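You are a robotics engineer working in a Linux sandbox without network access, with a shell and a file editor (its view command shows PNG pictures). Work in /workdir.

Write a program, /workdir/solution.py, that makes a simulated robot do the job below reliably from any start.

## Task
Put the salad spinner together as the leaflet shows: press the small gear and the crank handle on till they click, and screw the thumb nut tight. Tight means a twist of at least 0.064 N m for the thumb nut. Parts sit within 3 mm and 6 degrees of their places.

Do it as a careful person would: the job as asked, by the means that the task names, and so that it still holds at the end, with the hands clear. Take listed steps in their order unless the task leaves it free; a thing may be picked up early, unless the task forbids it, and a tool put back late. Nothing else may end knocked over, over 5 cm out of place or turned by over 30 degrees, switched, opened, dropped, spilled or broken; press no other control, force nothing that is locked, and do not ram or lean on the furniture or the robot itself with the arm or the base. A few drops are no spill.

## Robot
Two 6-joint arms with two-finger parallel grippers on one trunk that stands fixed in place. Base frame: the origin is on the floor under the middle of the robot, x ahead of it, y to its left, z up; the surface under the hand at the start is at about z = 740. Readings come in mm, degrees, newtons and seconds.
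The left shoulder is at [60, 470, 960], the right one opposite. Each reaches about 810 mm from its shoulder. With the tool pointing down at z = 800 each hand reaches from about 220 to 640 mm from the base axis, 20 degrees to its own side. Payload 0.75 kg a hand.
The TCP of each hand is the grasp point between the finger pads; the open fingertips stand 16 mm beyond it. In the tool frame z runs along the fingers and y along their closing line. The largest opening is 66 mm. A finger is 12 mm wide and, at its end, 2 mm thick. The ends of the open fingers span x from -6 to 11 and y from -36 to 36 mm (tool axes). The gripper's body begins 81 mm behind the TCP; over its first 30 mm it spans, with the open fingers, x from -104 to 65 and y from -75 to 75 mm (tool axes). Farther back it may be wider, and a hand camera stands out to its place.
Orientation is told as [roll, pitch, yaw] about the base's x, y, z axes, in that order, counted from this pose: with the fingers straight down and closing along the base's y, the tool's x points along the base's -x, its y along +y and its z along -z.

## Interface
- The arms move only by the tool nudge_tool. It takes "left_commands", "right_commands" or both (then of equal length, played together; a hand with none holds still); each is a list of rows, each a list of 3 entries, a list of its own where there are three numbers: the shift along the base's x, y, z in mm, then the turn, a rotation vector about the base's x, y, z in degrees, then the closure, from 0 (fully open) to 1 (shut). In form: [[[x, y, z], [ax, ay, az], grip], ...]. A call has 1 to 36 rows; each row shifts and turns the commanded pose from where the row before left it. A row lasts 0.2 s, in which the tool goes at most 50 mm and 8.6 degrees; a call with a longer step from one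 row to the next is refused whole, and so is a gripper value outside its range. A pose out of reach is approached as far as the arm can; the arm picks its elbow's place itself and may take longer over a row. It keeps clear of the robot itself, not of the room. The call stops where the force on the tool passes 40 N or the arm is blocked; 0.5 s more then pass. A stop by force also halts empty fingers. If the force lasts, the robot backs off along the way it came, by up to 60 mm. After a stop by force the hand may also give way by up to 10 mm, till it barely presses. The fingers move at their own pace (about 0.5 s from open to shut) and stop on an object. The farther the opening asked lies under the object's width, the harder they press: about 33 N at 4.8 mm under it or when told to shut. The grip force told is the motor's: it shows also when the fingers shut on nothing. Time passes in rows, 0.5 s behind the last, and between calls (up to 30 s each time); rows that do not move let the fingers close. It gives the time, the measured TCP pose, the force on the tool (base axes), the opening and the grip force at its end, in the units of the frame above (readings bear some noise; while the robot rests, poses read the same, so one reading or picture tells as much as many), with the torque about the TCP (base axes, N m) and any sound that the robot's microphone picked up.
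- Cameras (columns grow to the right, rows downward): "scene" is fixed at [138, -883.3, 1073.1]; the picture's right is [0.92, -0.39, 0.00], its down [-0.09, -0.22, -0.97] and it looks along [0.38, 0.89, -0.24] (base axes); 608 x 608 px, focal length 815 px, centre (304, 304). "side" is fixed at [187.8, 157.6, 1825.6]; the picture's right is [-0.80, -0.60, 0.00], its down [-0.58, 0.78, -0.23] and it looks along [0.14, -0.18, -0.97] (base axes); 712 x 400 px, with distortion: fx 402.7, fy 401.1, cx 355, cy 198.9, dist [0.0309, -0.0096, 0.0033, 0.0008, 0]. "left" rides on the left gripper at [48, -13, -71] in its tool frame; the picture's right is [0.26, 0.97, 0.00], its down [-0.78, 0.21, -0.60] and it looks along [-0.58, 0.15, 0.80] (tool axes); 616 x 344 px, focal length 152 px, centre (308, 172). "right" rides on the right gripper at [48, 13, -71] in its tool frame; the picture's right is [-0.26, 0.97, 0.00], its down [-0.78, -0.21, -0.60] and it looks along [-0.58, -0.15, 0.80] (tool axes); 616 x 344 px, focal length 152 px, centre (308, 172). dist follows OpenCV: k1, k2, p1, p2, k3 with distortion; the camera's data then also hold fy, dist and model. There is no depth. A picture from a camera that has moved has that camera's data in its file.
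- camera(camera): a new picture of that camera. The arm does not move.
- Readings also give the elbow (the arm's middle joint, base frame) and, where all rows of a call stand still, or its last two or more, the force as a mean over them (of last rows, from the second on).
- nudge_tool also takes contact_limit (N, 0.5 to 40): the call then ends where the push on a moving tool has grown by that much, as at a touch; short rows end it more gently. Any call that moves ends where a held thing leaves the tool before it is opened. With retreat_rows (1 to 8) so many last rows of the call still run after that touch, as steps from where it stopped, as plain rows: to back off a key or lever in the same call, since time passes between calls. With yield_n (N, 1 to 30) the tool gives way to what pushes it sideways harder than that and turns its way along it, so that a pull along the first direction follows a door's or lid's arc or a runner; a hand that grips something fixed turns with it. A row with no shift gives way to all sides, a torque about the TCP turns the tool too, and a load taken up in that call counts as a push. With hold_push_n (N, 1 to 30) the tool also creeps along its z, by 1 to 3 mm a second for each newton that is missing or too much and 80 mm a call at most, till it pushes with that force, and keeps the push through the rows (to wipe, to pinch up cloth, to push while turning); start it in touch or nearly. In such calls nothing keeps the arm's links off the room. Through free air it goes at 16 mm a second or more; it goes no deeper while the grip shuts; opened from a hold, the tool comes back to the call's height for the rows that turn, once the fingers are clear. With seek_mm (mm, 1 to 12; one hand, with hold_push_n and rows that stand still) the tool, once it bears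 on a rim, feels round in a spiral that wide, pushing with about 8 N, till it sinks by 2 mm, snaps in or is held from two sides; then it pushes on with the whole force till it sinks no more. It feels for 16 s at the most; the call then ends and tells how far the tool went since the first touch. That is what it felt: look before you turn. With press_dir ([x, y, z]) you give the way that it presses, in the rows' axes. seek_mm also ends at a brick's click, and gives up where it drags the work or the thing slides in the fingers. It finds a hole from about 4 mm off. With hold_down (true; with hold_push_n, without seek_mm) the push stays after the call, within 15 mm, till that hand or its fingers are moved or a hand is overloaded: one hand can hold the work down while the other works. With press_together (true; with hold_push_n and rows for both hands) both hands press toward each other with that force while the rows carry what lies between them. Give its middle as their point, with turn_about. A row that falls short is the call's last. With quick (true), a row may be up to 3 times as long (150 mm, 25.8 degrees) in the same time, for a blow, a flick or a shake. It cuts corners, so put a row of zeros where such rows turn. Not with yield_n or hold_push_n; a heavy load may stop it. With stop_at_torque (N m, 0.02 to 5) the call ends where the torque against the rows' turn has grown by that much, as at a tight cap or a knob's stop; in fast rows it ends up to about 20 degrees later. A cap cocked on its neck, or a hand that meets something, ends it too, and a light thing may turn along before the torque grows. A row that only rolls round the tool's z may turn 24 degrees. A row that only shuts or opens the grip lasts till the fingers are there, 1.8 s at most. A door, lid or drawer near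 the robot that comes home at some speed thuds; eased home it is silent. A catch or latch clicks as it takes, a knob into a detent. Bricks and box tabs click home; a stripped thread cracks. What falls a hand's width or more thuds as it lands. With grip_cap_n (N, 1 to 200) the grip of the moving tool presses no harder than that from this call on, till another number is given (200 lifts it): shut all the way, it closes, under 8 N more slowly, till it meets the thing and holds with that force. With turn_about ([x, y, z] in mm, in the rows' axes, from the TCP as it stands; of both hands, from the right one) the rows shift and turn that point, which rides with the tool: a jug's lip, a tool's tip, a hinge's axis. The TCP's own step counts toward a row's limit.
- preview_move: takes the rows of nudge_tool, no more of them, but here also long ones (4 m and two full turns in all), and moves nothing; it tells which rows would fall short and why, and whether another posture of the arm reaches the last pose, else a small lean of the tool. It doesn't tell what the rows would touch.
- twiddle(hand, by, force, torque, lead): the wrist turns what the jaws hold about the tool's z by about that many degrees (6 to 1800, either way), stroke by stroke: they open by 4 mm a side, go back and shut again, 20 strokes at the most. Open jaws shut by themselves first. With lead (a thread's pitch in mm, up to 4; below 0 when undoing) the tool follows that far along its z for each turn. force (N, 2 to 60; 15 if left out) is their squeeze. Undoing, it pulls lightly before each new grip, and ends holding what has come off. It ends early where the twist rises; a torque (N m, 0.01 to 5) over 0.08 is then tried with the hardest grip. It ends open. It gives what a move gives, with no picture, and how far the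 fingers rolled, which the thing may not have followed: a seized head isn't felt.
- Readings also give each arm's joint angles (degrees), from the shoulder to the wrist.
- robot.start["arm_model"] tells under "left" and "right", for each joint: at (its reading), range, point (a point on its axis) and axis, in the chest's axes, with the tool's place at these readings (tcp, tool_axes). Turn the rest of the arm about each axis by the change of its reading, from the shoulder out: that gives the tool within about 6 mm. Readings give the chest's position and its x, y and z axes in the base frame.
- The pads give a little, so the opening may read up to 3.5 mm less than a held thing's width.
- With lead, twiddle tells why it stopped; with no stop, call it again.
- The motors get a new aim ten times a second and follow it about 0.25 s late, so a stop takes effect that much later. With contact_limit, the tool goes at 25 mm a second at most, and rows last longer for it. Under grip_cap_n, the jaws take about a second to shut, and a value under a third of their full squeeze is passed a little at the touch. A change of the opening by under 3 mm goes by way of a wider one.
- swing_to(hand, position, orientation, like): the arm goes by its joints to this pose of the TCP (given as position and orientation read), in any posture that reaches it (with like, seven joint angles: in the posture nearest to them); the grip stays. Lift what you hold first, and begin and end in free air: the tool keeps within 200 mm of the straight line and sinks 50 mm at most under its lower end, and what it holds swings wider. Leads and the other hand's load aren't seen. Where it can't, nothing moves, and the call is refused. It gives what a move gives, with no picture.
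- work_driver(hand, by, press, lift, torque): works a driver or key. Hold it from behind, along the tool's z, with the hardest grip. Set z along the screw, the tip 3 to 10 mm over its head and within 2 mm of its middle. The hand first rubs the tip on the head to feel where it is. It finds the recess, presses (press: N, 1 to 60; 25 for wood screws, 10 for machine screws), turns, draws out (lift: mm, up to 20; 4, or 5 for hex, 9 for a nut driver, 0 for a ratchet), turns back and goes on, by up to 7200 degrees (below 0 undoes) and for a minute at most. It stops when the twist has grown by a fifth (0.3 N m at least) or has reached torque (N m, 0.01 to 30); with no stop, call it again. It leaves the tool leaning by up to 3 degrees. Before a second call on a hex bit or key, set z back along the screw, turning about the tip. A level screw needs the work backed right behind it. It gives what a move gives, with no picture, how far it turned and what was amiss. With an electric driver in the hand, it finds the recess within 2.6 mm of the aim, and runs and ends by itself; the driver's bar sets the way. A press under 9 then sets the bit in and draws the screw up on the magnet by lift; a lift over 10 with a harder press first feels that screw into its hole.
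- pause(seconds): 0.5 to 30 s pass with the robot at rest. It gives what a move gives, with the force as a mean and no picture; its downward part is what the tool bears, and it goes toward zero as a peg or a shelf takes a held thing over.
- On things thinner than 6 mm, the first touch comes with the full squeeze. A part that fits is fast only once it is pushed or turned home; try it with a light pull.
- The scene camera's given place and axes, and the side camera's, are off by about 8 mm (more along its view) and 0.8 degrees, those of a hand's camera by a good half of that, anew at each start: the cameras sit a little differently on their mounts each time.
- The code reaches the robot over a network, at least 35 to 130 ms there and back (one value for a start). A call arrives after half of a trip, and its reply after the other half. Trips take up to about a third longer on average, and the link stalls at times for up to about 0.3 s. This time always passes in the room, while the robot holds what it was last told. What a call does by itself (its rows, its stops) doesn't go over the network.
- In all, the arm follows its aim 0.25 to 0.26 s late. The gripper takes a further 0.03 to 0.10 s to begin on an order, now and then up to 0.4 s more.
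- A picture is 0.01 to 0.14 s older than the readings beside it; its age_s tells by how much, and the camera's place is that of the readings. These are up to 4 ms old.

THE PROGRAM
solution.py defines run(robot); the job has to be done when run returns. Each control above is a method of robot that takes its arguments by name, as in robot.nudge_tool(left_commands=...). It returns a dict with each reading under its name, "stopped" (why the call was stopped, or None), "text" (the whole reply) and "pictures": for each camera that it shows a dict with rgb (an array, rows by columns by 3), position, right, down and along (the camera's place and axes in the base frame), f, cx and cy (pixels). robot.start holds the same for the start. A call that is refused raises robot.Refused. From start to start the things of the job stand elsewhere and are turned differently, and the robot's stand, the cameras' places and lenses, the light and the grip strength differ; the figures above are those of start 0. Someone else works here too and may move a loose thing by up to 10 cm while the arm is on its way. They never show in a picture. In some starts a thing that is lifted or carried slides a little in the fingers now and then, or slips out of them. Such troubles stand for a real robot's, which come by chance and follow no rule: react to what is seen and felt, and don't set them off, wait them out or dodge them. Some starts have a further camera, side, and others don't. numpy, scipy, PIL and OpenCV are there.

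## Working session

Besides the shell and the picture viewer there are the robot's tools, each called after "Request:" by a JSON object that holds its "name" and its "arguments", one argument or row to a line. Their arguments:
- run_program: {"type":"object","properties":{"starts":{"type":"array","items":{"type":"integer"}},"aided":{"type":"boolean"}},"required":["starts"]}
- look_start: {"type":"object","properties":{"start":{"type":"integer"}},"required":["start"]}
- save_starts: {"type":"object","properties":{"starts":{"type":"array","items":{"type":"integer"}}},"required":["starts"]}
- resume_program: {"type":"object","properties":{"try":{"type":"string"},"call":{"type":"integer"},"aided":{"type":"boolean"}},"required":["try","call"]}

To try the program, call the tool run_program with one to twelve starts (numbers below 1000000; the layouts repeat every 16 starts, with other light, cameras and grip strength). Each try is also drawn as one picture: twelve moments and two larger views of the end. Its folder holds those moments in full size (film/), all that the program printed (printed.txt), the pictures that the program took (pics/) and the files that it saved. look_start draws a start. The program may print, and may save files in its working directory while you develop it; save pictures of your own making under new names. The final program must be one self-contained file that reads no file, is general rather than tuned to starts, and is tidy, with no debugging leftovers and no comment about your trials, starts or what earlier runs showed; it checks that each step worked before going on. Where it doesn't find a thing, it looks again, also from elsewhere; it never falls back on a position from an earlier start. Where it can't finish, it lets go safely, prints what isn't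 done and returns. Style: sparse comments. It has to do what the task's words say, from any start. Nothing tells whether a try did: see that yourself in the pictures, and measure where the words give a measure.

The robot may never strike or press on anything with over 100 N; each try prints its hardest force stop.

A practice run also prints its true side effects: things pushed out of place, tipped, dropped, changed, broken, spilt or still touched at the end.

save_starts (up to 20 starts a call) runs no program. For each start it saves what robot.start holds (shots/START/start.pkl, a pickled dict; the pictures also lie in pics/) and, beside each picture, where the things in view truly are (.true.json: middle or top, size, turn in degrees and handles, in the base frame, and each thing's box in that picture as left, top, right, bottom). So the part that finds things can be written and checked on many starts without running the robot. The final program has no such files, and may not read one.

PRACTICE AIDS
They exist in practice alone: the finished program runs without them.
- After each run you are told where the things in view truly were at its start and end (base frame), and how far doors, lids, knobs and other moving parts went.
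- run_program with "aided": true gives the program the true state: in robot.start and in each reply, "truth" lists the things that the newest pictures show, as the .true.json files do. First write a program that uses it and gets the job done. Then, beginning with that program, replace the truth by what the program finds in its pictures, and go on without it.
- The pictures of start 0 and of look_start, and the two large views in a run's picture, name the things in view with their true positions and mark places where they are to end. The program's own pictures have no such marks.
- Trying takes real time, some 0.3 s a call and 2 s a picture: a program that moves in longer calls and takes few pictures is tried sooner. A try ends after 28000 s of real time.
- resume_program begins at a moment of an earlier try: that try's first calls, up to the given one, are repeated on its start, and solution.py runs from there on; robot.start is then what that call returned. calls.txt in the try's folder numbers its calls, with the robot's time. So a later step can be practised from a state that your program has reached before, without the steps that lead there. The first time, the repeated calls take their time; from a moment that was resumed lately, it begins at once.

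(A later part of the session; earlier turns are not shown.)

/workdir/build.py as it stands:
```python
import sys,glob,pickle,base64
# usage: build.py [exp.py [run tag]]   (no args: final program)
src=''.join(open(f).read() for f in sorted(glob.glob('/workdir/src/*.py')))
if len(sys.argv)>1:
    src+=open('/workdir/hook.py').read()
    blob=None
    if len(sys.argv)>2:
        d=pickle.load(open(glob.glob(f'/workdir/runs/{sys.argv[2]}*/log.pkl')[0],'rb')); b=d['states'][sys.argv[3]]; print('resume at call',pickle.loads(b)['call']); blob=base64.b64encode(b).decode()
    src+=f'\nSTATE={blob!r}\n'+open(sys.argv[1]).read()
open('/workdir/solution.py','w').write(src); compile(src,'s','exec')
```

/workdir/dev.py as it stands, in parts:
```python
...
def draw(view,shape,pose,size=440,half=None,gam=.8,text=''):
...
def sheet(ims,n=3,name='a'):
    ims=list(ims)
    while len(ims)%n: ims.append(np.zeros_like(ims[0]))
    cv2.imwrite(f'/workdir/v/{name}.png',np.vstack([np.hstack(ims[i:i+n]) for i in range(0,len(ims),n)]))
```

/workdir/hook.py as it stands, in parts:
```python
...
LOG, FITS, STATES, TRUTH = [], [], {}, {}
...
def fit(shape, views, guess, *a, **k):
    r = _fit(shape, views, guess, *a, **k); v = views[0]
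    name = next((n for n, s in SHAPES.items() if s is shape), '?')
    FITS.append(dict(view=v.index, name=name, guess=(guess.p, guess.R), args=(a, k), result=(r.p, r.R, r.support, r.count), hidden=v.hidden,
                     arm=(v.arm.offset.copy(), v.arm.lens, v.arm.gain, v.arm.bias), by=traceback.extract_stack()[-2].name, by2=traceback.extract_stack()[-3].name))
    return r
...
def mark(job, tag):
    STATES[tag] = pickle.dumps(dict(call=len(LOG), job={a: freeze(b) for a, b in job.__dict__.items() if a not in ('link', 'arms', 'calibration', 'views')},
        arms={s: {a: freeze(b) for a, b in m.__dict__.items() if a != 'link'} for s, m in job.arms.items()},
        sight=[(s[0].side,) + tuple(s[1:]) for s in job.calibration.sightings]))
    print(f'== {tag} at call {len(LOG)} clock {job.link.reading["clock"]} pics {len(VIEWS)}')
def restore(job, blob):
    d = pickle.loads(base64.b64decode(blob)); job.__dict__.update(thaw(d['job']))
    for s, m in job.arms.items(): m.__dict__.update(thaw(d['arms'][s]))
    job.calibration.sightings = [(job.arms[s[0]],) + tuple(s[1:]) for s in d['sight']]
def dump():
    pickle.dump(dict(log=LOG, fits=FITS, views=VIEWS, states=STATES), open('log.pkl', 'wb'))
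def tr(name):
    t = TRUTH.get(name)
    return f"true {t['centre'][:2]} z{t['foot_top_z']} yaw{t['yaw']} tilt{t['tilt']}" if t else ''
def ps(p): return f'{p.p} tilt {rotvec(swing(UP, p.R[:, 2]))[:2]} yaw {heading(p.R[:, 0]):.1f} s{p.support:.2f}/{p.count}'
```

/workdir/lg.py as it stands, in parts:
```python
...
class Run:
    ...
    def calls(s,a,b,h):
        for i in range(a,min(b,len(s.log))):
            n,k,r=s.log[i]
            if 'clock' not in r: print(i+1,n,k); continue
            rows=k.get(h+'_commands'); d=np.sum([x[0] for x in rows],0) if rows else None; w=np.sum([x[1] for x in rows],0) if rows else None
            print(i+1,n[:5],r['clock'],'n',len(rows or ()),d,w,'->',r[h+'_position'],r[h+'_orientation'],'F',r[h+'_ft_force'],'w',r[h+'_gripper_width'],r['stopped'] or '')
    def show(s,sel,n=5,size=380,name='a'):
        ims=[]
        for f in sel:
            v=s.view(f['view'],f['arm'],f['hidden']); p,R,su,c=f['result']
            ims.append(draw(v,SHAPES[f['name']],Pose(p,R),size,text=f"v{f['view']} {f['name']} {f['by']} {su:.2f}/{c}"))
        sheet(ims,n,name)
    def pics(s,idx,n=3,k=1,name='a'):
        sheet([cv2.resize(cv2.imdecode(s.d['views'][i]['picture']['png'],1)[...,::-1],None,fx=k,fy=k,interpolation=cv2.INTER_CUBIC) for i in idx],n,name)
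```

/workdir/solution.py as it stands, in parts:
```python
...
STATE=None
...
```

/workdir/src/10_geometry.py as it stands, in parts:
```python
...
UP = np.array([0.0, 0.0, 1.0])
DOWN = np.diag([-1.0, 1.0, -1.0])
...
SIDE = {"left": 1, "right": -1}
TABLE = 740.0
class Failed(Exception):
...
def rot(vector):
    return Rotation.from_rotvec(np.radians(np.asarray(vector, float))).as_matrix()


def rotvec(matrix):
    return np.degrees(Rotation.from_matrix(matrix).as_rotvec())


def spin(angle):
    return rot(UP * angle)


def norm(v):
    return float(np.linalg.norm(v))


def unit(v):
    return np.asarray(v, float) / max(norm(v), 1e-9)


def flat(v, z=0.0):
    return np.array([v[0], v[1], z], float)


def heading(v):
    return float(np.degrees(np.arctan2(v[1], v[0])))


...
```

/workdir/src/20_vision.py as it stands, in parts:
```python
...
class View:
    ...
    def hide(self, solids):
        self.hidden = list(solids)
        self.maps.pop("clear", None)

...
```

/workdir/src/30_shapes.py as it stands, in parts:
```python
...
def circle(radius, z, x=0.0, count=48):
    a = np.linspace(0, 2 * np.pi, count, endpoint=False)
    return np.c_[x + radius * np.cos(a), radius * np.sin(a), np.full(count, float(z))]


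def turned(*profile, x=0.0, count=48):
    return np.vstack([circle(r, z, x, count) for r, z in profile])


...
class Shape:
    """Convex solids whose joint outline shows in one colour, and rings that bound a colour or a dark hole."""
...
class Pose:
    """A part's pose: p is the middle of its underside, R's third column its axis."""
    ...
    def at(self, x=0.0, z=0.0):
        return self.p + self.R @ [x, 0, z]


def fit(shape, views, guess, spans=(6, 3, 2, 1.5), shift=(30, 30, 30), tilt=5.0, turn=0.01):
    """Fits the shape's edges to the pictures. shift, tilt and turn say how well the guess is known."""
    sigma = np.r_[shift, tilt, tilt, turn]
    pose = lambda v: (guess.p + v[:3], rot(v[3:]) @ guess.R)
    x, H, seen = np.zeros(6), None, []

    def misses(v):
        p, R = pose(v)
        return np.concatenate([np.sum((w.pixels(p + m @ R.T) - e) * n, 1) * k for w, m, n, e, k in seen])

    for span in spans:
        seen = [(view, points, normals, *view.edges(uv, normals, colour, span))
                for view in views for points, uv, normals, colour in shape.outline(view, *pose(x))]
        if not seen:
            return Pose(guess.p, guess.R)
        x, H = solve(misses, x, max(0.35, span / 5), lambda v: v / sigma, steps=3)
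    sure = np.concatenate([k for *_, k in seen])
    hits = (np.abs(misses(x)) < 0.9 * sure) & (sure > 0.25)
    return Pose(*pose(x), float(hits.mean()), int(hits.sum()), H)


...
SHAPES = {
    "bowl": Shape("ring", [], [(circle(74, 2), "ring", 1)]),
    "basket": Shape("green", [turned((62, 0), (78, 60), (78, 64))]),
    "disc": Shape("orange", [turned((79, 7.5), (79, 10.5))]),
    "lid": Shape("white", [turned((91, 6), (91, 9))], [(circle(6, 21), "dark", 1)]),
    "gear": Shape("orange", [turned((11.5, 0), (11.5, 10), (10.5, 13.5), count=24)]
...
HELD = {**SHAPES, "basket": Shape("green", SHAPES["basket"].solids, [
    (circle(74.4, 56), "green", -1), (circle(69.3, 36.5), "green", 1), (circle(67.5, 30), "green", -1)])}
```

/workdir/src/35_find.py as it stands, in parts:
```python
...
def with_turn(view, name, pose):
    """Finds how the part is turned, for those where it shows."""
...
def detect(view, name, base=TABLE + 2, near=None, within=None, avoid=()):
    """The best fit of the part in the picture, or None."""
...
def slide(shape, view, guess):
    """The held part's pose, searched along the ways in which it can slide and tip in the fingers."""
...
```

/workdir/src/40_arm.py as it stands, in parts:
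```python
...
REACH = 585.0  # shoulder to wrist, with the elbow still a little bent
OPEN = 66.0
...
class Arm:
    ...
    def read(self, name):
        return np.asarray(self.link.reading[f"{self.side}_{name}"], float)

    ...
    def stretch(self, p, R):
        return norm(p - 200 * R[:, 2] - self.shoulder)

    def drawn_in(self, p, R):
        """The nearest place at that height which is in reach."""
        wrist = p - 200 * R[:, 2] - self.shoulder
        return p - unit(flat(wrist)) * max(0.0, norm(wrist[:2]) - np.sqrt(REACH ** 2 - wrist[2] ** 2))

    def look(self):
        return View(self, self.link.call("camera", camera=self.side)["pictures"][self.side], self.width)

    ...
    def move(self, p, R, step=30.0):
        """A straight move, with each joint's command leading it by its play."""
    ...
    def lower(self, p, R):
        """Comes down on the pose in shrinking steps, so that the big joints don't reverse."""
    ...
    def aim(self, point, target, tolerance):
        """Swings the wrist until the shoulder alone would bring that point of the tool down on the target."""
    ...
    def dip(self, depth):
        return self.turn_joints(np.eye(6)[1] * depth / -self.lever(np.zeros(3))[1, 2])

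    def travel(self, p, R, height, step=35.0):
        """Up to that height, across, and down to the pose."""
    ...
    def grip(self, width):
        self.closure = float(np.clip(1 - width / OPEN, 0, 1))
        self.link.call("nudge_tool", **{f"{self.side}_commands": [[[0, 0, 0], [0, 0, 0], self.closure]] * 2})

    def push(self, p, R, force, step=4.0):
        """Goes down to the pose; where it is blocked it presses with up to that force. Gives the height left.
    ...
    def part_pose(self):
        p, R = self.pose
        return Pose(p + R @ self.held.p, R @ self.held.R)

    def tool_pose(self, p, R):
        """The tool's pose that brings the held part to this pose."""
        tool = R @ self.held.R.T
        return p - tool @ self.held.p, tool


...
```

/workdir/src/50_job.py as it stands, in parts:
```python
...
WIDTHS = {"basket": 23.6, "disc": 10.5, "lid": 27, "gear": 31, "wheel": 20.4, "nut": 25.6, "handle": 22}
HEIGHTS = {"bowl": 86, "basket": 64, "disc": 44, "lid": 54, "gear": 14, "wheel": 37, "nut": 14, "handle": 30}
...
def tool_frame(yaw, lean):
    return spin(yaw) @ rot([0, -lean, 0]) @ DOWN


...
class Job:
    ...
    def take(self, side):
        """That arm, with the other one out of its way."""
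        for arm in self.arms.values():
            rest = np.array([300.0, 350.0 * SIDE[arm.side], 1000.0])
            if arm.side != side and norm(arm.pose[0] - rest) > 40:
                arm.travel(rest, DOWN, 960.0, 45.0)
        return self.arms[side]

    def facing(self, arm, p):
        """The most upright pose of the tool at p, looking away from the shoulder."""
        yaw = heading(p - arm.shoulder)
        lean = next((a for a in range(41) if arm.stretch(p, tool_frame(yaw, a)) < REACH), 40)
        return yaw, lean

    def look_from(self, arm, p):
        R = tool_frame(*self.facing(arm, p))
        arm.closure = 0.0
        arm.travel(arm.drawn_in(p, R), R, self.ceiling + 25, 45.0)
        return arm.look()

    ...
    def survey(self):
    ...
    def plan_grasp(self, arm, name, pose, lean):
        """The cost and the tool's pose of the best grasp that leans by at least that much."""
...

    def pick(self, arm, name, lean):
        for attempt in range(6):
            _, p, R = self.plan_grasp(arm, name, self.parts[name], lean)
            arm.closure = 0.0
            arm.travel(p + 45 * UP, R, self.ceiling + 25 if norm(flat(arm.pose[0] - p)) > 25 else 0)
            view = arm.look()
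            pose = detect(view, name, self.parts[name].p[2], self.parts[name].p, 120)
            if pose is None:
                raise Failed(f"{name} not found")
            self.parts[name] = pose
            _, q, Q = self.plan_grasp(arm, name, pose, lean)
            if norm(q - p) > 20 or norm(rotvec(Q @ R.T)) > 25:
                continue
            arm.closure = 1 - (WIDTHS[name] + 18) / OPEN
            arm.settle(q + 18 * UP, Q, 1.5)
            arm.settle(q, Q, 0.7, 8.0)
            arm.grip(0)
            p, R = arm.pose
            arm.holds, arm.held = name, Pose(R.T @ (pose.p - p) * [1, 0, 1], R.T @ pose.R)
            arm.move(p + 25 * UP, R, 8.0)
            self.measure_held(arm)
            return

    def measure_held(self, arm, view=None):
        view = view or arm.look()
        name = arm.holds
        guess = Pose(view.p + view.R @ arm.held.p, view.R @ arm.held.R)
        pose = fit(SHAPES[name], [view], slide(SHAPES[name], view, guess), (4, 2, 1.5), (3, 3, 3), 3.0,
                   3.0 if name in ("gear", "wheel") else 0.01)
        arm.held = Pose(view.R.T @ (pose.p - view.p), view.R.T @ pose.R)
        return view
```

View /workdir/v/a.png

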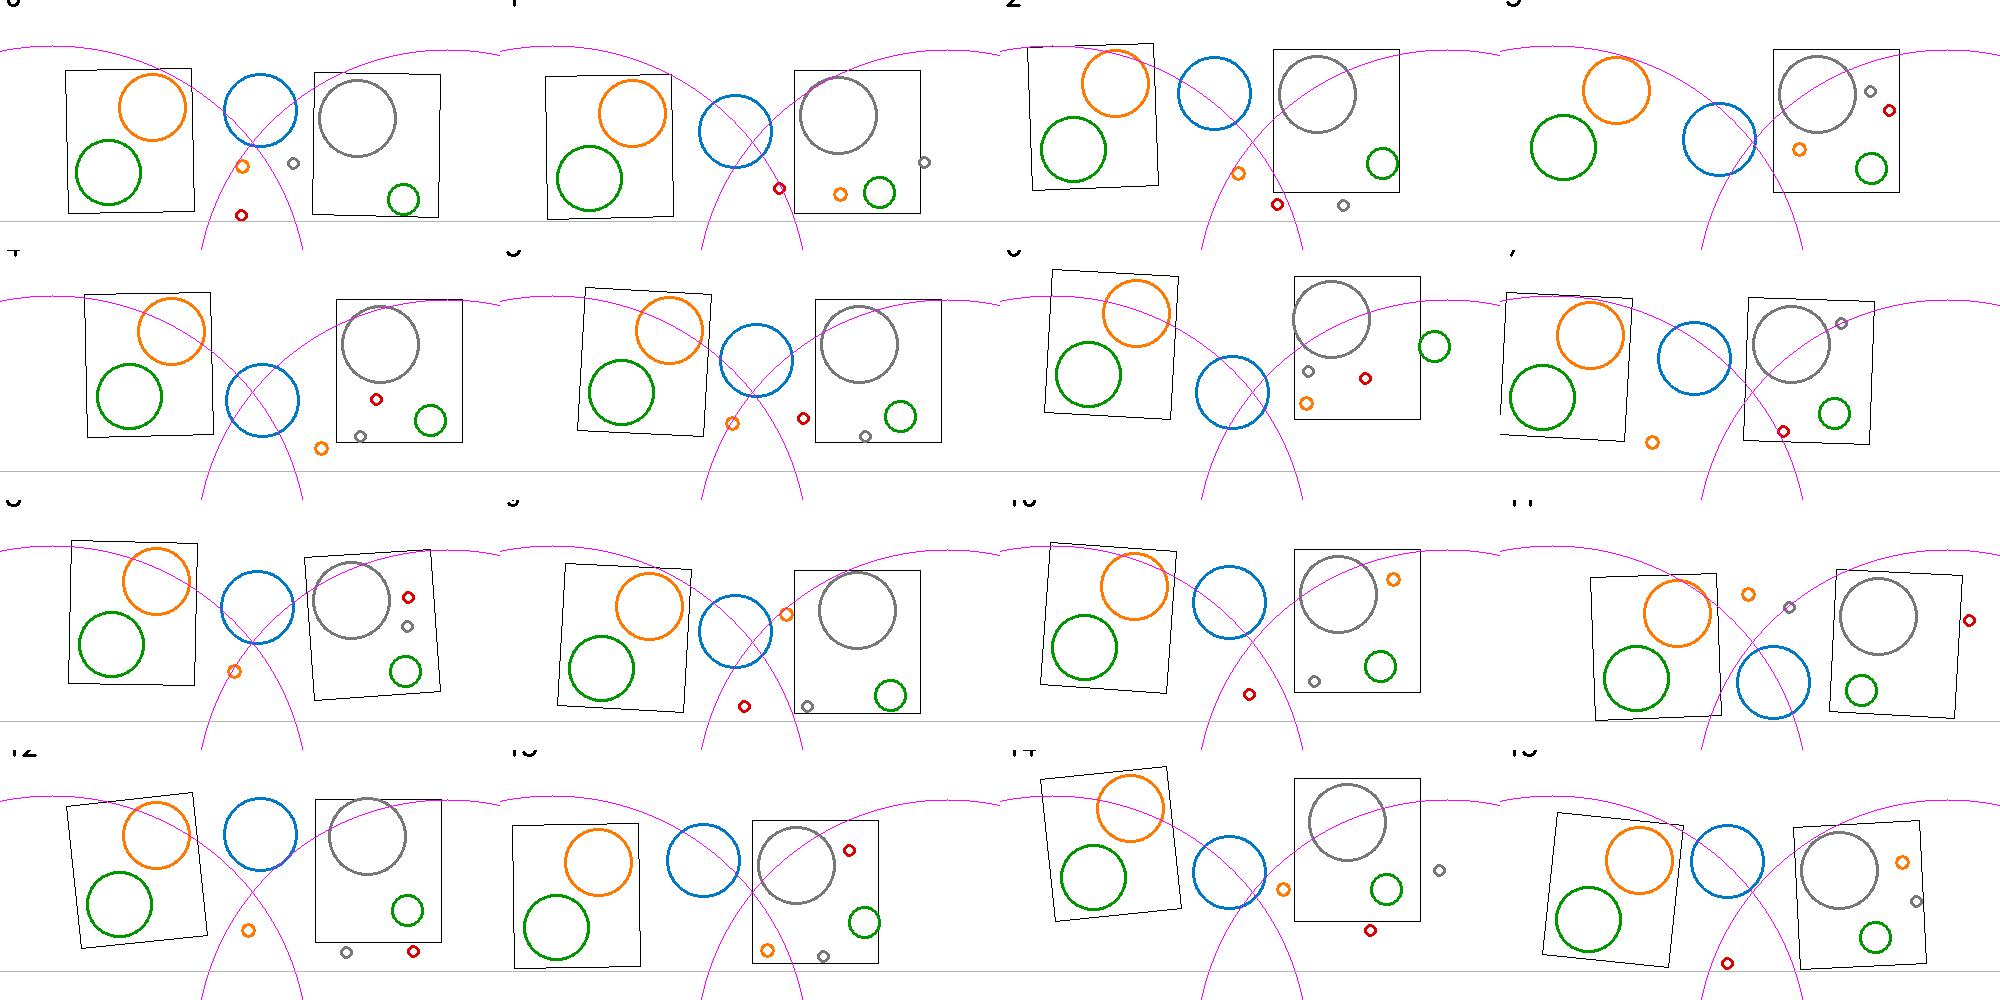

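```bash
cd /workdir && python3 - <<'E'
s=open('src/30_shapes.py').read()
s=s.replace('''def fit(shape, views, guess, spans=(6, 3, 2, 1.5), shift=(30, 30, 30), tilt=5.0, turn=0.01):
    """Fits the shape's edges to the pictures. shift, tilt and turn say how well the guess is known."""
    sigma = np.r_[shift, tilt, tilt, turn]
    pose = lambda v: (guess.p + v[:3], rot(v[3:]) @ guess.R)''','''def fit(shape, views, guess, spans=(6, 3, 2, 1.5), shift=(30, 30, 30), tilt=5.0, turn=0.01, axes=np.eye(3)):
    """Fits the shape's edges to the pictures. shift, tilt and turn say how well the guess is known on those axes."""
    sigma = np.r_[shift, np.ones(2) * tilt, turn]
    pose = lambda v: (guess.p + axes @ v[:3], rot(axes @ v[3:]) @ guess.R)''')
open('src/30_shapes.py','w').write(s)
s=open('src/50_job.py').read()
a=s.index('    def pick(self')
s=s[:a]+'''    def pick(self, arm, name, lean):
        for attempt in range(6):
            _, p, R = self.plan_grasp(arm, name, self.parts[name], lean)
            arm.closure = 0.0
            arm.travel(arm.drawn_in(p + 45 * UP, R), R, self.ceiling + 25 if norm(flat(arm.pose[0] - p)) > 25 else 0)
            view = arm.look()
            pose = detect(view, name, self.parts[name].p[2], self.parts[name].p, 120)
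            if pose is None:
                raise Failed(f"{name} not found")
            self.parts[name] = pose
            _, q, Q = self.plan_grasp(arm, name, pose, lean)
            if norm(q - p) > 20 or norm(rotvec(Q @ R.T)) > 25:
                continue
            arm.closure = 1 - (WIDTHS[name] + 18) / OPEN
            arm.move(q + 24 * UP, Q)
            arm.lower(q, Q)
            arm.grip(0)
            p, R = arm.pose
            arm.holds, arm.held = name, Pose(R.T @ (pose.p - p) * [1, 0, 1], R.T @ pose.R)
            arm.move(p + 25 * UP, R, 8.0)
            return

    def measure_held(self, arm, view):
        name = arm.holds
        guess = Pose(view.p + view.R @ arm.held.p, view.R @ arm.held.R)
        pose = fit(HELD[name], [view], slide(HELD[name], view, guess), (4, 2, 1.5), (3, 1, 3), (1.0, 3.0),
                   3.0 if name in ("gear", "wheel") else 0.01, spin(heading(view.R[:, 1]) - 90))
        arm.held = Pose(view.R.T @ (pose.p - view.p), view.R.T @ pose.R)
        view.hide([pose.p + solid @ pose.R.T for solid in SHAPES[name].solids])
        return pose

    def move_bowl(self, arm, spot):
        pose = detect(self.look_from(arm, flat(self.parts["bowl"].p, 880)), "bowl", TABLE, self.parts["bowl"].p, 130)
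        out = unit(flat(arm.shoulder - pose.p))
        R = rot(np.cross(UP, out) * 11) @ spin(heading(out * SIDE[arm.side]) - 90) @ DOWN
        p = flat(pose.p + out * 85.5 - R[:, 0] * 2.5, TABLE + 80)
        arm.closure = 0.45
        arm.travel(p - 45 * R[:, 2], R, 0)
        arm.move(p - 15 * R[:, 2], R, 10.0)
        arm.lower(p, R)
        arm.grip(0)
        p, R = arm.pose
        there = p + flat(spot - pose.p)
        arm.move(p + 45 * UP, R, 8.0)
        arm.move(there + 45 * UP, R, 12.0)
        arm.lower(there - 3 * UP, R)
        arm.grip(30)
        arm.move(arm.pose[0] - 50 * R[:, 2], R, 15.0)
        self.parts["bowl"] = Pose(flat(spot, TABLE))
'''
s=s.replace('''        lean = next((a for a in range(41) if arm.stretch(p, tool_frame(yaw, a)) < REACH), 40)''','''        lean = next((a for a in range(41) if arm.stretch(p, tool_frame(yaw, a)) < reach), 40)''').replace('def facing(self, arm, p):','def facing(self, arm, p, reach=REACH):')
open('src/50_job.py','w').write(s)
s=open('hook.py').read()
s=s.replace("name = next((n for n, s in SHAPES.items() if s is shape), '?')","name = next((n for D in (SHAPES, HELD) for n, s in D.items() if s is shape), '?')")
open('hook.py','w').write(s)
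E
cat > x5.py <<'E'
def run(robot):
    for t in robot.start.get('truth', []): TRUTH[t['name'].split()[1]] = t
    j=Job(robot)
    try: go(j)
    except Exception: traceback.print_exc(file=__import__('sys').stdout)
    dump()
def go(j):
    j.survey()
    for n,p in j.parts.items(): print(n,ps(p),tr(n))
    for a in j.arms.values(): print(a.side,a.offset,a.gain,a.bias)
    mark(j,'survey')
    j.move_bowl(j.take('right'),np.array([390.,-5,740])); print(tr('bowl')); mark(j,'bowl')
    for name,under,side,zu,entry,seat in (('basket','bowl','left',740,765,749),('disc','basket','left',749,813,807),('lid','disc','right',807,851,820)):
        arm=j.take(side); c=j.parts['bowl'].p
        v=j.look_from(arm,flat(c,j.ceiling+20)); t=detect(v,under,zu,c,120); print('target',ps(t),tr(under))
        lean=j.facing(arm,flat(t.p,885 if name=='lid' else 850),570)[1]
        j.pick(arm,name,lean); print('held',lean,arm.width,arm.held.p,ps(arm.part_pose()),tr(name))
        part=arm.part_pose(); turn=heading(t.p-arm.shoulder)-heading(arm.pose[1][:,1])+90 if name!='lid' else heading(arm.shoulder-t.p)-heading(part.R[:,0])
        Q=spin(heading(part.R[:,0])+turn); top=880 if name=='lid' else 856
        p,R=arm.tool_pose(flat(t.p,top),Q); arm.travel(arm.drawn_in(p,R),R,p[2],25.); print('meas',ps(j.measure_held(arm,arm.look())),arm.width,arm.held.p,tr(name))
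        if name=='basket': arm.move(*arm.tool_pose(flat(t.p,825),Q),12.)
        arm.lower(*arm.tool_pose(flat(t.p,entry+7),Q)); print('low',ps(arm.part_pose()),tr(name))
        arm.aim(arm.held.p,flat(t.p,entry),.7); print('aim',ps(arm.part_pose()),tr(name))
        arm.dip(arm.part_pose().p[2]-entry+3); print('dip',ps(arm.part_pose()),tr(name))
        left=arm.push(*arm.tool_pose(flat(t.p,seat-6),Q),4.); print('push',left,ps(arm.part_pose()),tr(name))
        arm.grip(WIDTHS[name]+14); p,R=arm.pose; arm.holds=None; arm.move(p+UP*35,R,10.)
        v=j.look_from(arm,flat(c,j.ceiling+35)); t=detect(v,name,seat,c,60); print('after',ps(t),tr(name))
        j.parts[name]=t; j.ceiling=max(j.ceiling,t.p[2]+HEIGHTS[name]+10)
        mark(j,name)
E
python3 build.py x5.py
```

```text
(no output)
```

Request:
{"name": "run_program", "arguments": {
  "starts": [4],
  "aided": true
}}

```text
start 4: the program ran to its end; ended at 200 s after 148 calls; force stops 0; side effects: none; picture: runs/014_start4/film.png
truly, at the start (base frame, mm): spinner bowl middle [420.0, -29.0, 783.0], turned 83.0 degrees; spinner basket middle [429.0, 288.0, 776.0], turned -89.0 degrees; drive disc middle [584.0, 187.0, 766.0], turned -89.0 degrees; spinner lid middle [552.0, -310.0, 771.0], turned -90.0 degrees; crank wheel middle [372.0, -429.0, 762.0], turned 149.0 degrees; small gear middle [306.0, -170.0, 747.0], turned -55.0 degrees; thumb nut middle [422.0, -301.0, 751.0], turned -22.0 degrees; crank handle middle [334.0, -263.0, 759.0], turned -91.0 degrees; black parts tray middle [490.0, -355.0, 746.0], turned -90.0 degrees; grey parts tray middle [505.0, 240.0, 746.0], turned -89.0 degrees; green napkin middle [497.0, -686.0, 758.0]
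truly, at the end (base frame, mm): spinner bowl middle [384.0, 3.0, 783.0], turned 86.0 degrees; spinner basket middle [384.0, 3.0, 781.0], turned -117.0 degrees; drive disc middle [383.0, 3.0, 829.0], turned -115.0 degrees; spinner lid middle [382.0, 3.0, 847.0], turned -124.0 degrees; crank wheel middle [372.0, -429.0, 762.0], turned 149.0 degrees; small gear middle [306.0, -170.0, 747.0], turned -55.0 degrees; thumb nut middle [422.0, -301.0, 751.0], turned -22.0 degrees; crank handle middle [334.0, -263.0, 759.0], turned -91.0 degrees; grey parts tray middle [505.0, 240.0, 746.0], turned -89.0 degrees; black parts tray middle [490.0, -355.0, 746.0], turned -90.0 degrees; spinner leaflet middle [810.0, -54.0, 873.0], turned -86.0 degrees
, 1.0] z[772.0, 838.0] yaw-117.0 tilt0
dip [384.09  -0.93 763.25] tilt [-0.03  0.  ] yaw -28.5 s0.00/0 true [384.0, 3.0] z[763.0, 829.0] yaw-117.0 tilt0
push 5.167386143406702 [384.45  -1.32 748.16] tilt [-0.27 -0.19] yaw -28.8 s0.00/0 true [384.0, 3.0] z[749.0, 813.0] yaw-117.0 tilt0
after [383.81   0.1  749.18] tilt [1.87 0.47] yaw 0.0 s0.94/181 true [384.0, 3.0] z[749.0, 813.0] yaw-117.0 tilt0
== basket at call 80 clock 123.6 pics 15
target [383.43   0.43 749.25] tilt [1.86 1.01] yaw 0.0 s0.98/176 true [384.0, 3.0] z[749.0, 813.0] yaw-117.0 tilt0
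held 3 11.1 [ 4.43  0.   25.96] [586.5  181.46 767.84] tilt [-0.02 -0.19] yaw -0.2 s0.00/0 true [584.0, 187.0] z[768.0, 812.0] yaw-89.0 tilt0
meas [379.27   3.26 852.88] tilt [0.25 0.52] yaw -26.8 s0.92/98 11.1 [ 4.19  0.13 26.72] true [379.0, 7.0] z[853.0, 898.0] yaw-115.0 tilt0
low [383.26   0.9  818.93] tilt [0.06 0.11] yaw -26.7 s0.00/0 true [383.0, 5.0] z[819.0, 864.0] yaw-115.0 tilt0
aim [383.62   0.45 815.83] tilt [-0.07 -0.22] yaw -26.7 s0.00/0 true [383.0, 4.0] z[816.0, 862.0] yaw-115.0 tilt0
dip [383.59   0.29 813.42] tilt [ 0.01 -0.17] yaw -26.7 s0.00/0 true [383.0, 4.0] z[813.0, 859.0] yaw-115.0 tilt0
push 5.349110328550751 [383.94  -0.34 806.35] tilt [-0.32 -0.4 ] yaw -26.7 s0.00/0 true [383.0, 4.0] z[806.0, 852.0] yaw-115.0 tilt0
after [383.17  -1.27 806.56] tilt [0.2  0.04] yaw 0.0 s1.00/181 true [383.0, 3.0] z[807.0, 851.0] yaw-115.0 tilt0
== disc at call 113 clock 158.0 pics 19
target [386.3   -2.02 807.03] tilt [0.12 0.06] yaw 0.0 s0.96/162 true [383.0, 3.0] z[807.0, 851.0] yaw-115.0 tilt0
held 5 29.5 [ 4.55  0.   25.92] [ 552.13 -317.27  764.13] tilt [0.24 0.42] yaw -89.7 s0.00/0 true [552.0, -310.0] z[764.0, 820.0] yaw-89.0 tilt0
meas [386.73  -4.39 877.76] tilt [-2.07 -0.53] yaw -124.4 s0.74/100 29.5 [ 4.87  0.04 25.97] true [382.0, 2.0] z[871.0, 937.0] yaw-124.0 tilt3
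low [384.92  -2.17 858.05] tilt [0.19 0.1 ] yaw -124.8 s0.00/0 true [381.0, 4.0] z[856.0, 912.0] yaw-124.0 tilt0
aim [387.13  -1.01 855.13] tilt [ 0.36 -0.37] yaw -125.2 s0.00/0 true [383.0, 4.0] z[853.0, 910.0] yaw-125.0 tilt1
dip [387.1   -3.14 846.1 ] tilt [-0.55 -0.12] yaw -125.1 s0.00/0 true [383.0, 3.0] z[843.0, 902.0] yaw-125.0 tilt1
push 6.373473974407148 [386.38  -2.6  820.56] tilt [0.28 0.05] yaw -124.7 s0.00/0 true [383.0, 3.0] z[820.0, 874.0] yaw-124.0 tilt0
after [385.3   -1.97 820.65] tilt [ 0.36 -0.22] yaw -126.0 s0.89/167 true [382.0, 3.0] z[820.0, 874.0] yaw-124.0 tilt0
== lid at call 148 clock 200.1 pics 23
```

```bash
cd /workdir && head -18 runs/014_start4/printed.txt | cut -c1-200; python3 - <<'E'
from lg import *
r=Run('014')
r.calls(26,48,'right')
r.pics([10,20,21,22],2,1.5)
E
```

```text
bowl [421.15 -34.59 743.39] tilt [ 0.28 -0.24] yaw -0.0 s0.91/186 true [420.0, -29.0] z[740.0, 826.0] yaw83.0 tilt0
basket [432.66 283.   745.14] tilt [-0.2  0.3] yaw -0.0 s0.98/146 true [429.0, 288.0] z[744.0, 808.0] yaw-89.0 tilt0
disc [587.3  180.6  744.95] tilt [-0.11 -0.19] yaw 0.0 s1.00/106 true [584.0, 187.0] z[744.0, 788.0] yaw-89.0 tilt0
lid [ 550.68 -315.85  745.58] tilt [-0.04  0.31] yaw -90.0 s1.00/158 true [552.0, -310.0] z[744.0, 798.0] yaw-90.0 tilt0
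wheel [ 377.23 -440.08  743.51] tilt [-0.02 -0.01] yaw 148.0 s0.65/108 true [372.0, -429.0] z[744.0, 781.0] yaw149.0 tilt0
gear [ 305.04 -173.64  741.51] tilt [-0.01  0.02] yaw 3.7 s0.72/46 true [306.0, -170.0] z[740.0, 754.0] yaw-55.0 tilt0
nut [ 421.12 -305.81  741.77] tilt [-0.01 -0.02] yaw 0.0 s1.00/23 true [422.0, -301.0] z[744.0, 758.0] yaw-22.0 tilt0
handle [ 334.38 -267.88  742.56] tilt [-0.01 -0.02] yaw 0.0 s0.96/26 true [334.0, -263.0] z[744.0, 774.0] yaw-91.0 tilt0
left [ 0.12  0.04 -0.15  1.28 -1.43 -0.39] [1.18 1.14 1.12] [ 0.58 -0.09  0.27]
right [-0.63 -0.05  0.21 -0.21  0.16  2.  ] [0.95 0.95 0.96] [-0.17  0.04 -0.22]
== survey at call 25 clock 45.6 pics 10
true [384.0, 3.0] z[740.0, 826.0] yaw86.0 tilt0
== bowl at call 43 clock 80.2 pics 11
target [385.19  -1.38 743.88] tilt [-1.08  0.28] yaw -0.0 s0.98/255 true [384.0, 3.0] z[740.0, 826.0] yaw86.0 tilt0
held 3 24.6 [ 4.24 -0.   29.36] [432.41 285.06 767.41] tilt [-0.67  0.32] yaw 0.0 s0.00/0 true [430.0, 289.0] z[768.0, 833.0] yaw-89.0 tilt0
meas [386.53  -2.2  849.52] tilt [ 0.23 -0.65] yaw -29.2 s0.34/112 24.6 [ 3.32  0.13 29.38] true [385.0, 2.0] z[849.0, 915.0] yaw-118.0 tilt1
low [385.57  -2.11 772.56] tilt [-0.18  0.02] yaw -28.9 s0.00/0 true [385.0, 2.0] z[773.0, 838.0] yaw-117.0 tilt0
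aim [386.21  -3.87 772.  ] tilt [-0.69 -0.46] yaw -28.6 s0.00/0 true [386.0, 1.0] z[772.0, 838.0] yaw-117.0 tilt0
27 nudge 59.0 n 8 [-166.83  275.03  -18.92] [-1.    2.14 33.44] -> [416.5, -30.4, 892.9] [0.4, -0.1, 53.3] F [-7.9, -9.5, -1.2] w 66.1 
28 nudge 59.8 n 1 [ -0.67  -0.79 -16.28] [-0.4  -0.2  -0.54] -> [419.0, -31.6, 881.5] [0.0, -0.4, 52.7] F [1.3, 1.5, 2.6] w 66.1 
29 camera {'camera': 'right'}
30 nudge 63.6 n 14 [-54.52 -70.68   2.32] [ 16.57   0.22 -89.59] -> [362.4, -102.7, 872.8] [9.9, -1.7, -38.4] F [5.2, 6.6, -1.7] w 35.9 
31 nudge 65.1 n 4 [  0.5    1.75 -51.14] [0.72 1.33 1.29] -> [360.8, -98.5, 835.6] [11.3, -0.7, -36.8] F [0.0, 1.3, 2.7] w 35.9 
32 nudge 65.9 n 1 [ 9.01  6.02 -5.27] [ 0.89 -0.11 -0.5 ] -> [367.0, -96.6, 825.8] [11.2, 0.1, -37.3] F [-4.2, -5.2, 1.5] w 35.9 
33 nudge 66.8 n 1 [-4.99 -2.14 -8.81] [-0.77  0.06  0.23] -> [366.5, -95.8, 821.0] [11.7, -0.4, -37.4] F [0.4, -0.3, 2.1] w 35.9 
34 nudge 68.0 n 2 [0 0 0] [0 0 0] -> [366.4, -95.8, 820.6] [11.7, -0.1, -37.8] F [0.2, -1.1, 3.6] w 2.9 
35 nudge 69.8 n 6 [ 4.92  4.9  62.86] [ 1.66 -1.28 -0.06] -> [366.2, -96.5, 860.7] [10.9, -0.4, -37.3] F [-0.2, 1.5, -6.9] w 2.9 
36 nudge 71.2 n 4 [-34.37  29.93   5.04] [ 0.79 -0.25 -0.2 ] -> [333.2, -67.8, 865.3] [11.5, -0.2, -37.4] F [0.5, 1.1, -6.2] w 2.9 
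37 nudge 72.5 n 3 [ -3.97  -4.91 -46.65] [-1.52  1.17 -0.38] -> [333.5, -67.3, 839.3] [12.0, -0.1, -38.1] F [-0.2, 1.5, 0.5] w 2.9 
38 nudge 73.5 n 2 [ -0.69  -0.06 -13.  ] [-0.16  0.33  0.33] -> [331.8, -68.1, 826.2] [11.3, 0.0, -37.8] F [0.8, -0.1, 1.2] w 2.9 
39 nudge 74.4 n 1 [ 1.64  0.53 -5.17] [ 0.2  -0.39 -0.09] -> [333.2, -66.6, 821.9] [12.1, -0.1, -37.8] F [0.1, 0.9, 0.5] w 2.9 
40 nudge 75.4 n 1 [ 3.28  2.98 -0.6 ] [ 0.39 -0.04 -0.09] -> [334.3, -66.7, 821.2] [12.0, -0.1, -37.7] F [-6.5, -8.2, 8.0] w 3.0 
41 nudge 76.2 n 1 [-6.16 -3.23 -7.32] [-0.85  0.66  0.02] -> [334.4, -66.3, 821.2] [12.1, 0.0, -37.9] F [-0.7, -4.3, 13.4] w 3.0 
42 nudge 78.7 n 2 [0 0 0] [0 0 0] -> [334.4, -66.4, 821.2] [12.1, 0.0, -37.9] F [-1.1, -1.5, 0.3] w 30.3 
43 nudge 80.2 n 4 [-2.6  -1.85 66.95] [ 1.4  -0.94  0.28] -> [327.3, -71.2, 864.0] [11.3, 0.0, -37.8] F [0.0, 0.3, -4.6] w 30.3 
44 nudge 81.4 n 3 [-0.79 -2.02 97.05] [0.02 0.02 0.01] -> [328.0, -68.6, 962.5] [11.6, 0.0, -37.7] F [0.6, 0.6, -4.1] w 30.3 
45 nudge 84.2 n 11 [ -31.27 -279.95   31.16] [-12.67   4.19  39.69] -> [300.4, -345.0, 1008.5] [1.6, 0.3, 2.8] F [4.2, 2.3, 1.1] w 30.3 
46 nudge 87.2 n 0 None None -> [299.7, -345.6, 1008.2] [1.6, 0.4, 2.8] F [4.1, 3.1, -0.3] w 30.3 
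47 camera {'camera': 'left'}
48 nudge 88.4 n 0 None None -> [299.5, -345.7, 1008.2] [1.6, 0.4, 2.8] F [4.8, 2.1, -0.1] w 30.3 
```

View /workdir/v/a.png

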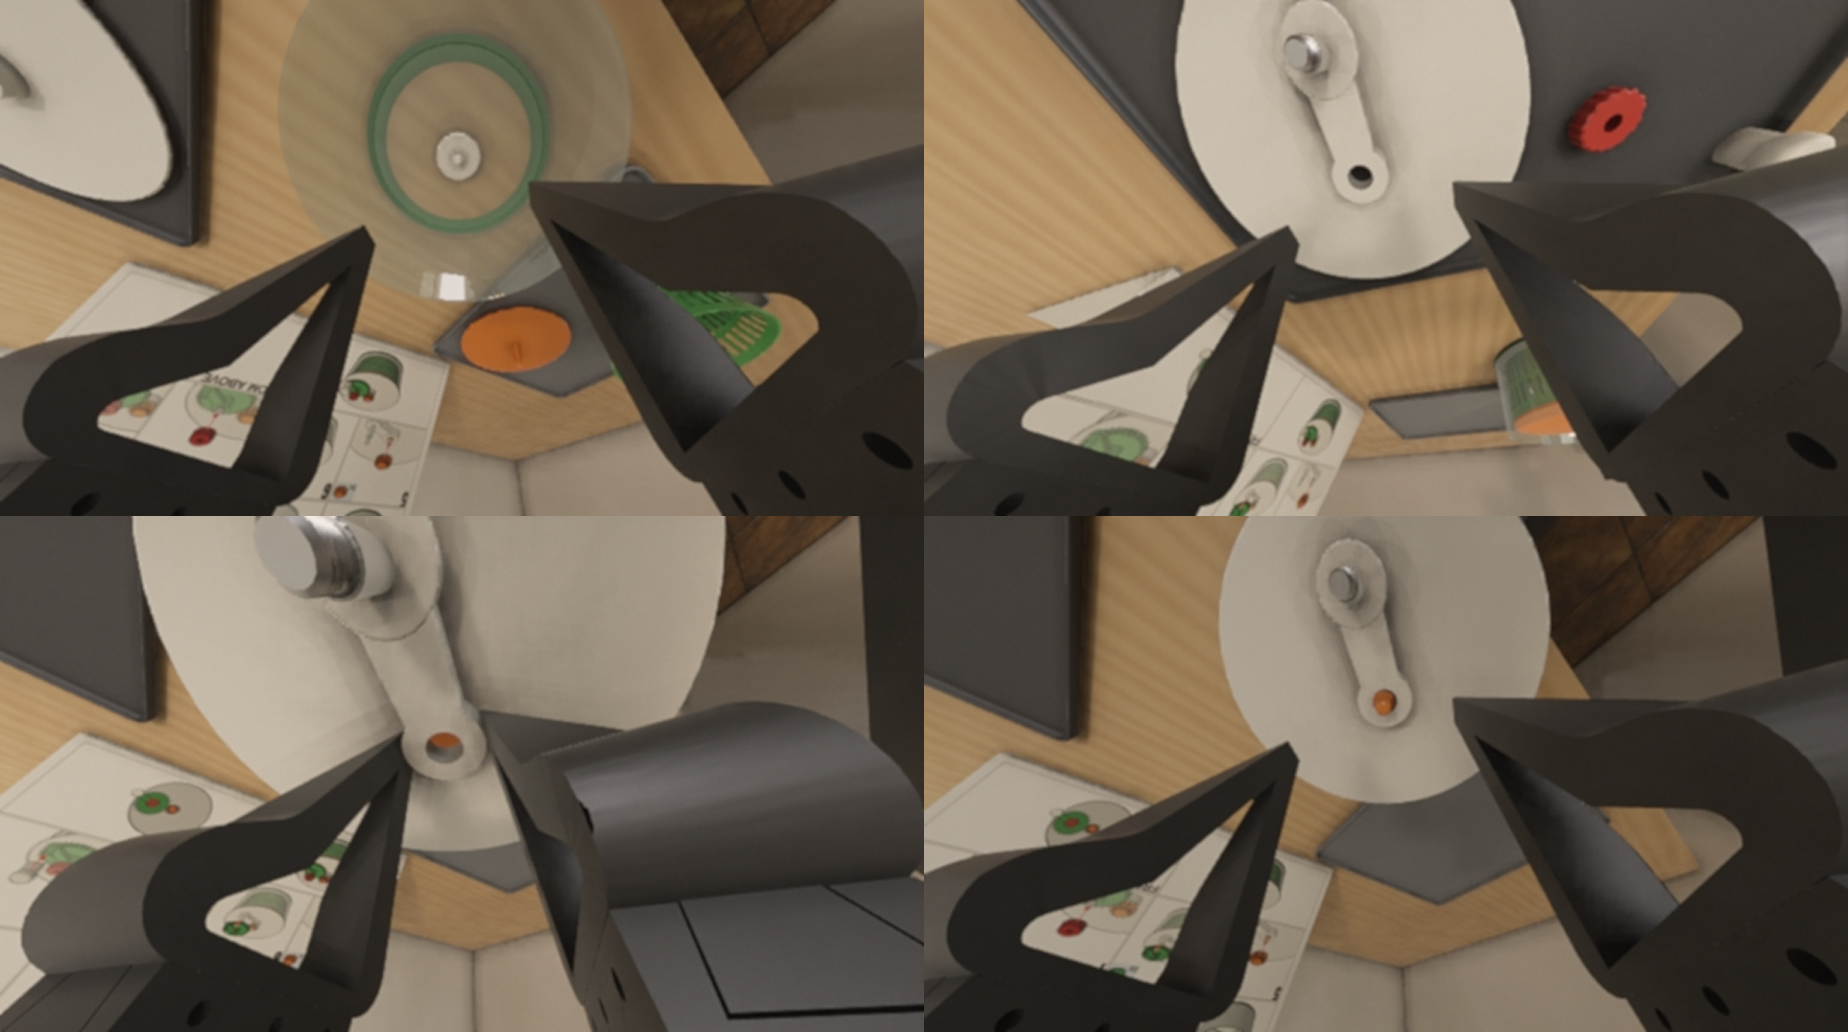

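```bash
cd /workdir
python3 - <<'E'
from lg import *
r=Run('014'); ims=[]
for i in (20,21,22):
    v=r.view(i); f=[f for f in r.fits if f['view']==i and f['name']=='lid'][-1]; p=Pose(*f['result'][:2])
    if i!=21: p=with_turn(v,'lid',p)
    print(p.p,heading(p.R[:,0]))
    ims.append(draw(v,Shape('dark',[],[(circle(4,54,49),'dark',1),(circle(5,44,49),'dark',1),(circle(5,22,49),'dark',1),(circle(16,22,49),'dark',1)]),p,560))
    ims.append(draw(v,Shape('dark',[],[(circle(4,31),'dark',1),(circle(6,21),'dark',1),(circle(13,21),'dark',1)]),p,560))
sheet([ims[i] for i in (0,2,4,1,3,5)],3)
E
```

```text
[ 552.35 -316.16  743.14] -90.00054323303725
[386.73  -4.39 877.76] -124.37970564263917
[385.3   -1.97 820.65] -126.00011444851654
```

View /workdir/v/a.png

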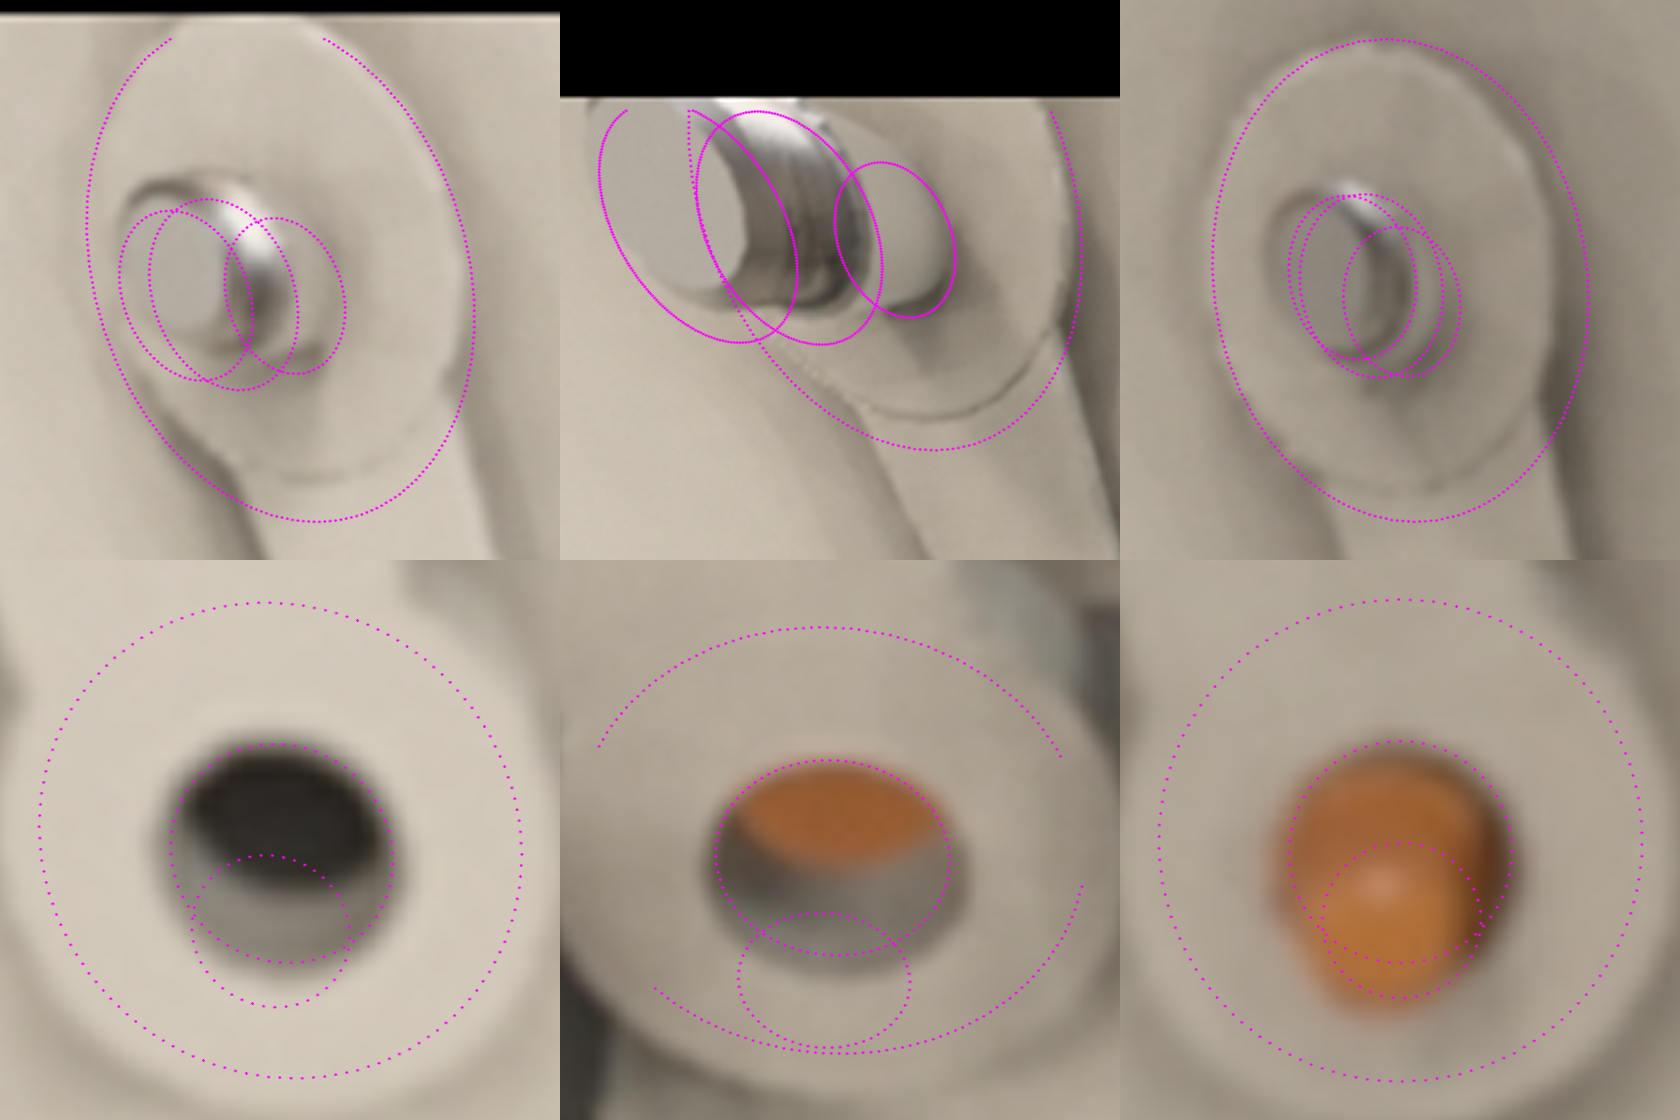

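```bash
cd /workdir && cat >> src/30_shapes.py <<'E'
PEGS = {
    "gear": Shape("orange", [turned((5.5, -11), (5.5, -10), count=16), turned((4, -10), (4, -1), (3.2, 0), count=16)]),
    "wheel": Shape("dark", [turned((4, -9), (4, -1), (3.2, 0), count=16)]),
}
E
sed -i 's/for D in (SHAPES, HELD) for n, s in D.items() if s is shape), /for D in (SHAPES, HELD) for n, s in D.items() if s is shape), next(("peg "+n for n, s in PEGS.items() if s is shape), None) or /' hook.py
sed -i "s/ims.append(draw(v,SHAPES\[f\['name'\]\]/ims.append(draw(v,PEGS[f['name'][4:]] if 'peg' in f['name'] else SHAPES[f['name']]/" lg.py
cat > xr.py <<'E'
def run(robot):
    for t in robot.start.get('truth', []): TRUTH[t['name'].split()[1]] = t
    j=Job(robot)
    if STATE: restore(j,STATE)
    try: go(j)
    except Exception: traceback.print_exc(file=__import__('sys').stdout)
    dump()
E
cat xr.py - > x6.py <<'E'
def go(j):
    arm=j.arms['right']; lid=j.parts['lid']; name='gear'
    j.pick(arm,name,j.facing(arm,flat(lid.p,880),570)[1]); print('held',arm.width,arm.held.p,ps(arm.part_pose()),tr(name))
    out=unit(flat(lid.p-arm.shoulder)); tip=lid.at(0,31)
    Q=spin(heading(arm.part_pose().R[:,0])+heading(out)-heading(arm.pose[1][:,1])+90)
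    for k,(up,far) in enumerate(((45,0),(30,10),(14,25),(14,-45))):
        p,R=arm.tool_pose(tip+UP*up+out*far,Q)
        if k: arm.move(p,R,12.)
        else: arm.travel(p,R,p[2],25.)
        v=arm.look(); h=j.measure_held(arm,v); l=fit(SHAPES['lid'],[v],lid,(6,3,2,1.5),(10,10,3),1.5)
        t=fit(PEGS['gear'],[v],Pose(l.at(0,31),l.R),(4,2,1.5),(3,3,.01),.01)
        print('held',arm.held.p,ps(h),tr(name)); print('   lid',ps(l),'peg',t.p,t.support,t.count)
        if k==2: peg,held=t.p,arm.held
    arm.held=held; mark(j,'hover')
    arm.move(*arm.tool_pose(peg+UP*25,Q)); arm.lower(*arm.tool_pose(peg+UP*7,Q)); print('low',ps(arm.part_pose()),tr(name))
    arm.aim(arm.held.p,peg,.4); print('aim',ps(arm.part_pose()),tr(name)); mark(j,'aimed')
    arm.dip(arm.part_pose().p[2]-peg[2]+4); print('dip',ps(arm.part_pose()),arm.read('ft_force'),tr(name))
    _send=arm.send
    def send(path):
        r=_send(path); print('   ',ps(arm.part_pose())[:48],arm.read('ft_force'),tr(name),tr('lid')[:20]); return r
    arm.send=send
    print('left',arm.push(*arm.tool_pose(peg-UP*14,Q),28.)); del arm.send
    j.measure_held(arm,arm.look()); print(arm.held.p)
    arm.grip(WIDTHS[name]+14); p,R=arm.pose; arm.holds=None; arm.move(p+UP*45,R,10.)
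    v=j.look_from(arm,flat(lid.p-out*15,j.ceiling+25)); t=detect(v,name,841,lid.p,40); print('after',ps(t),tr(name),tr('lid'))
    j.parts[name]=t; mark(j,name)
E
python3 build.py x6.py 014 lid
```

```text
resume at call 148
```

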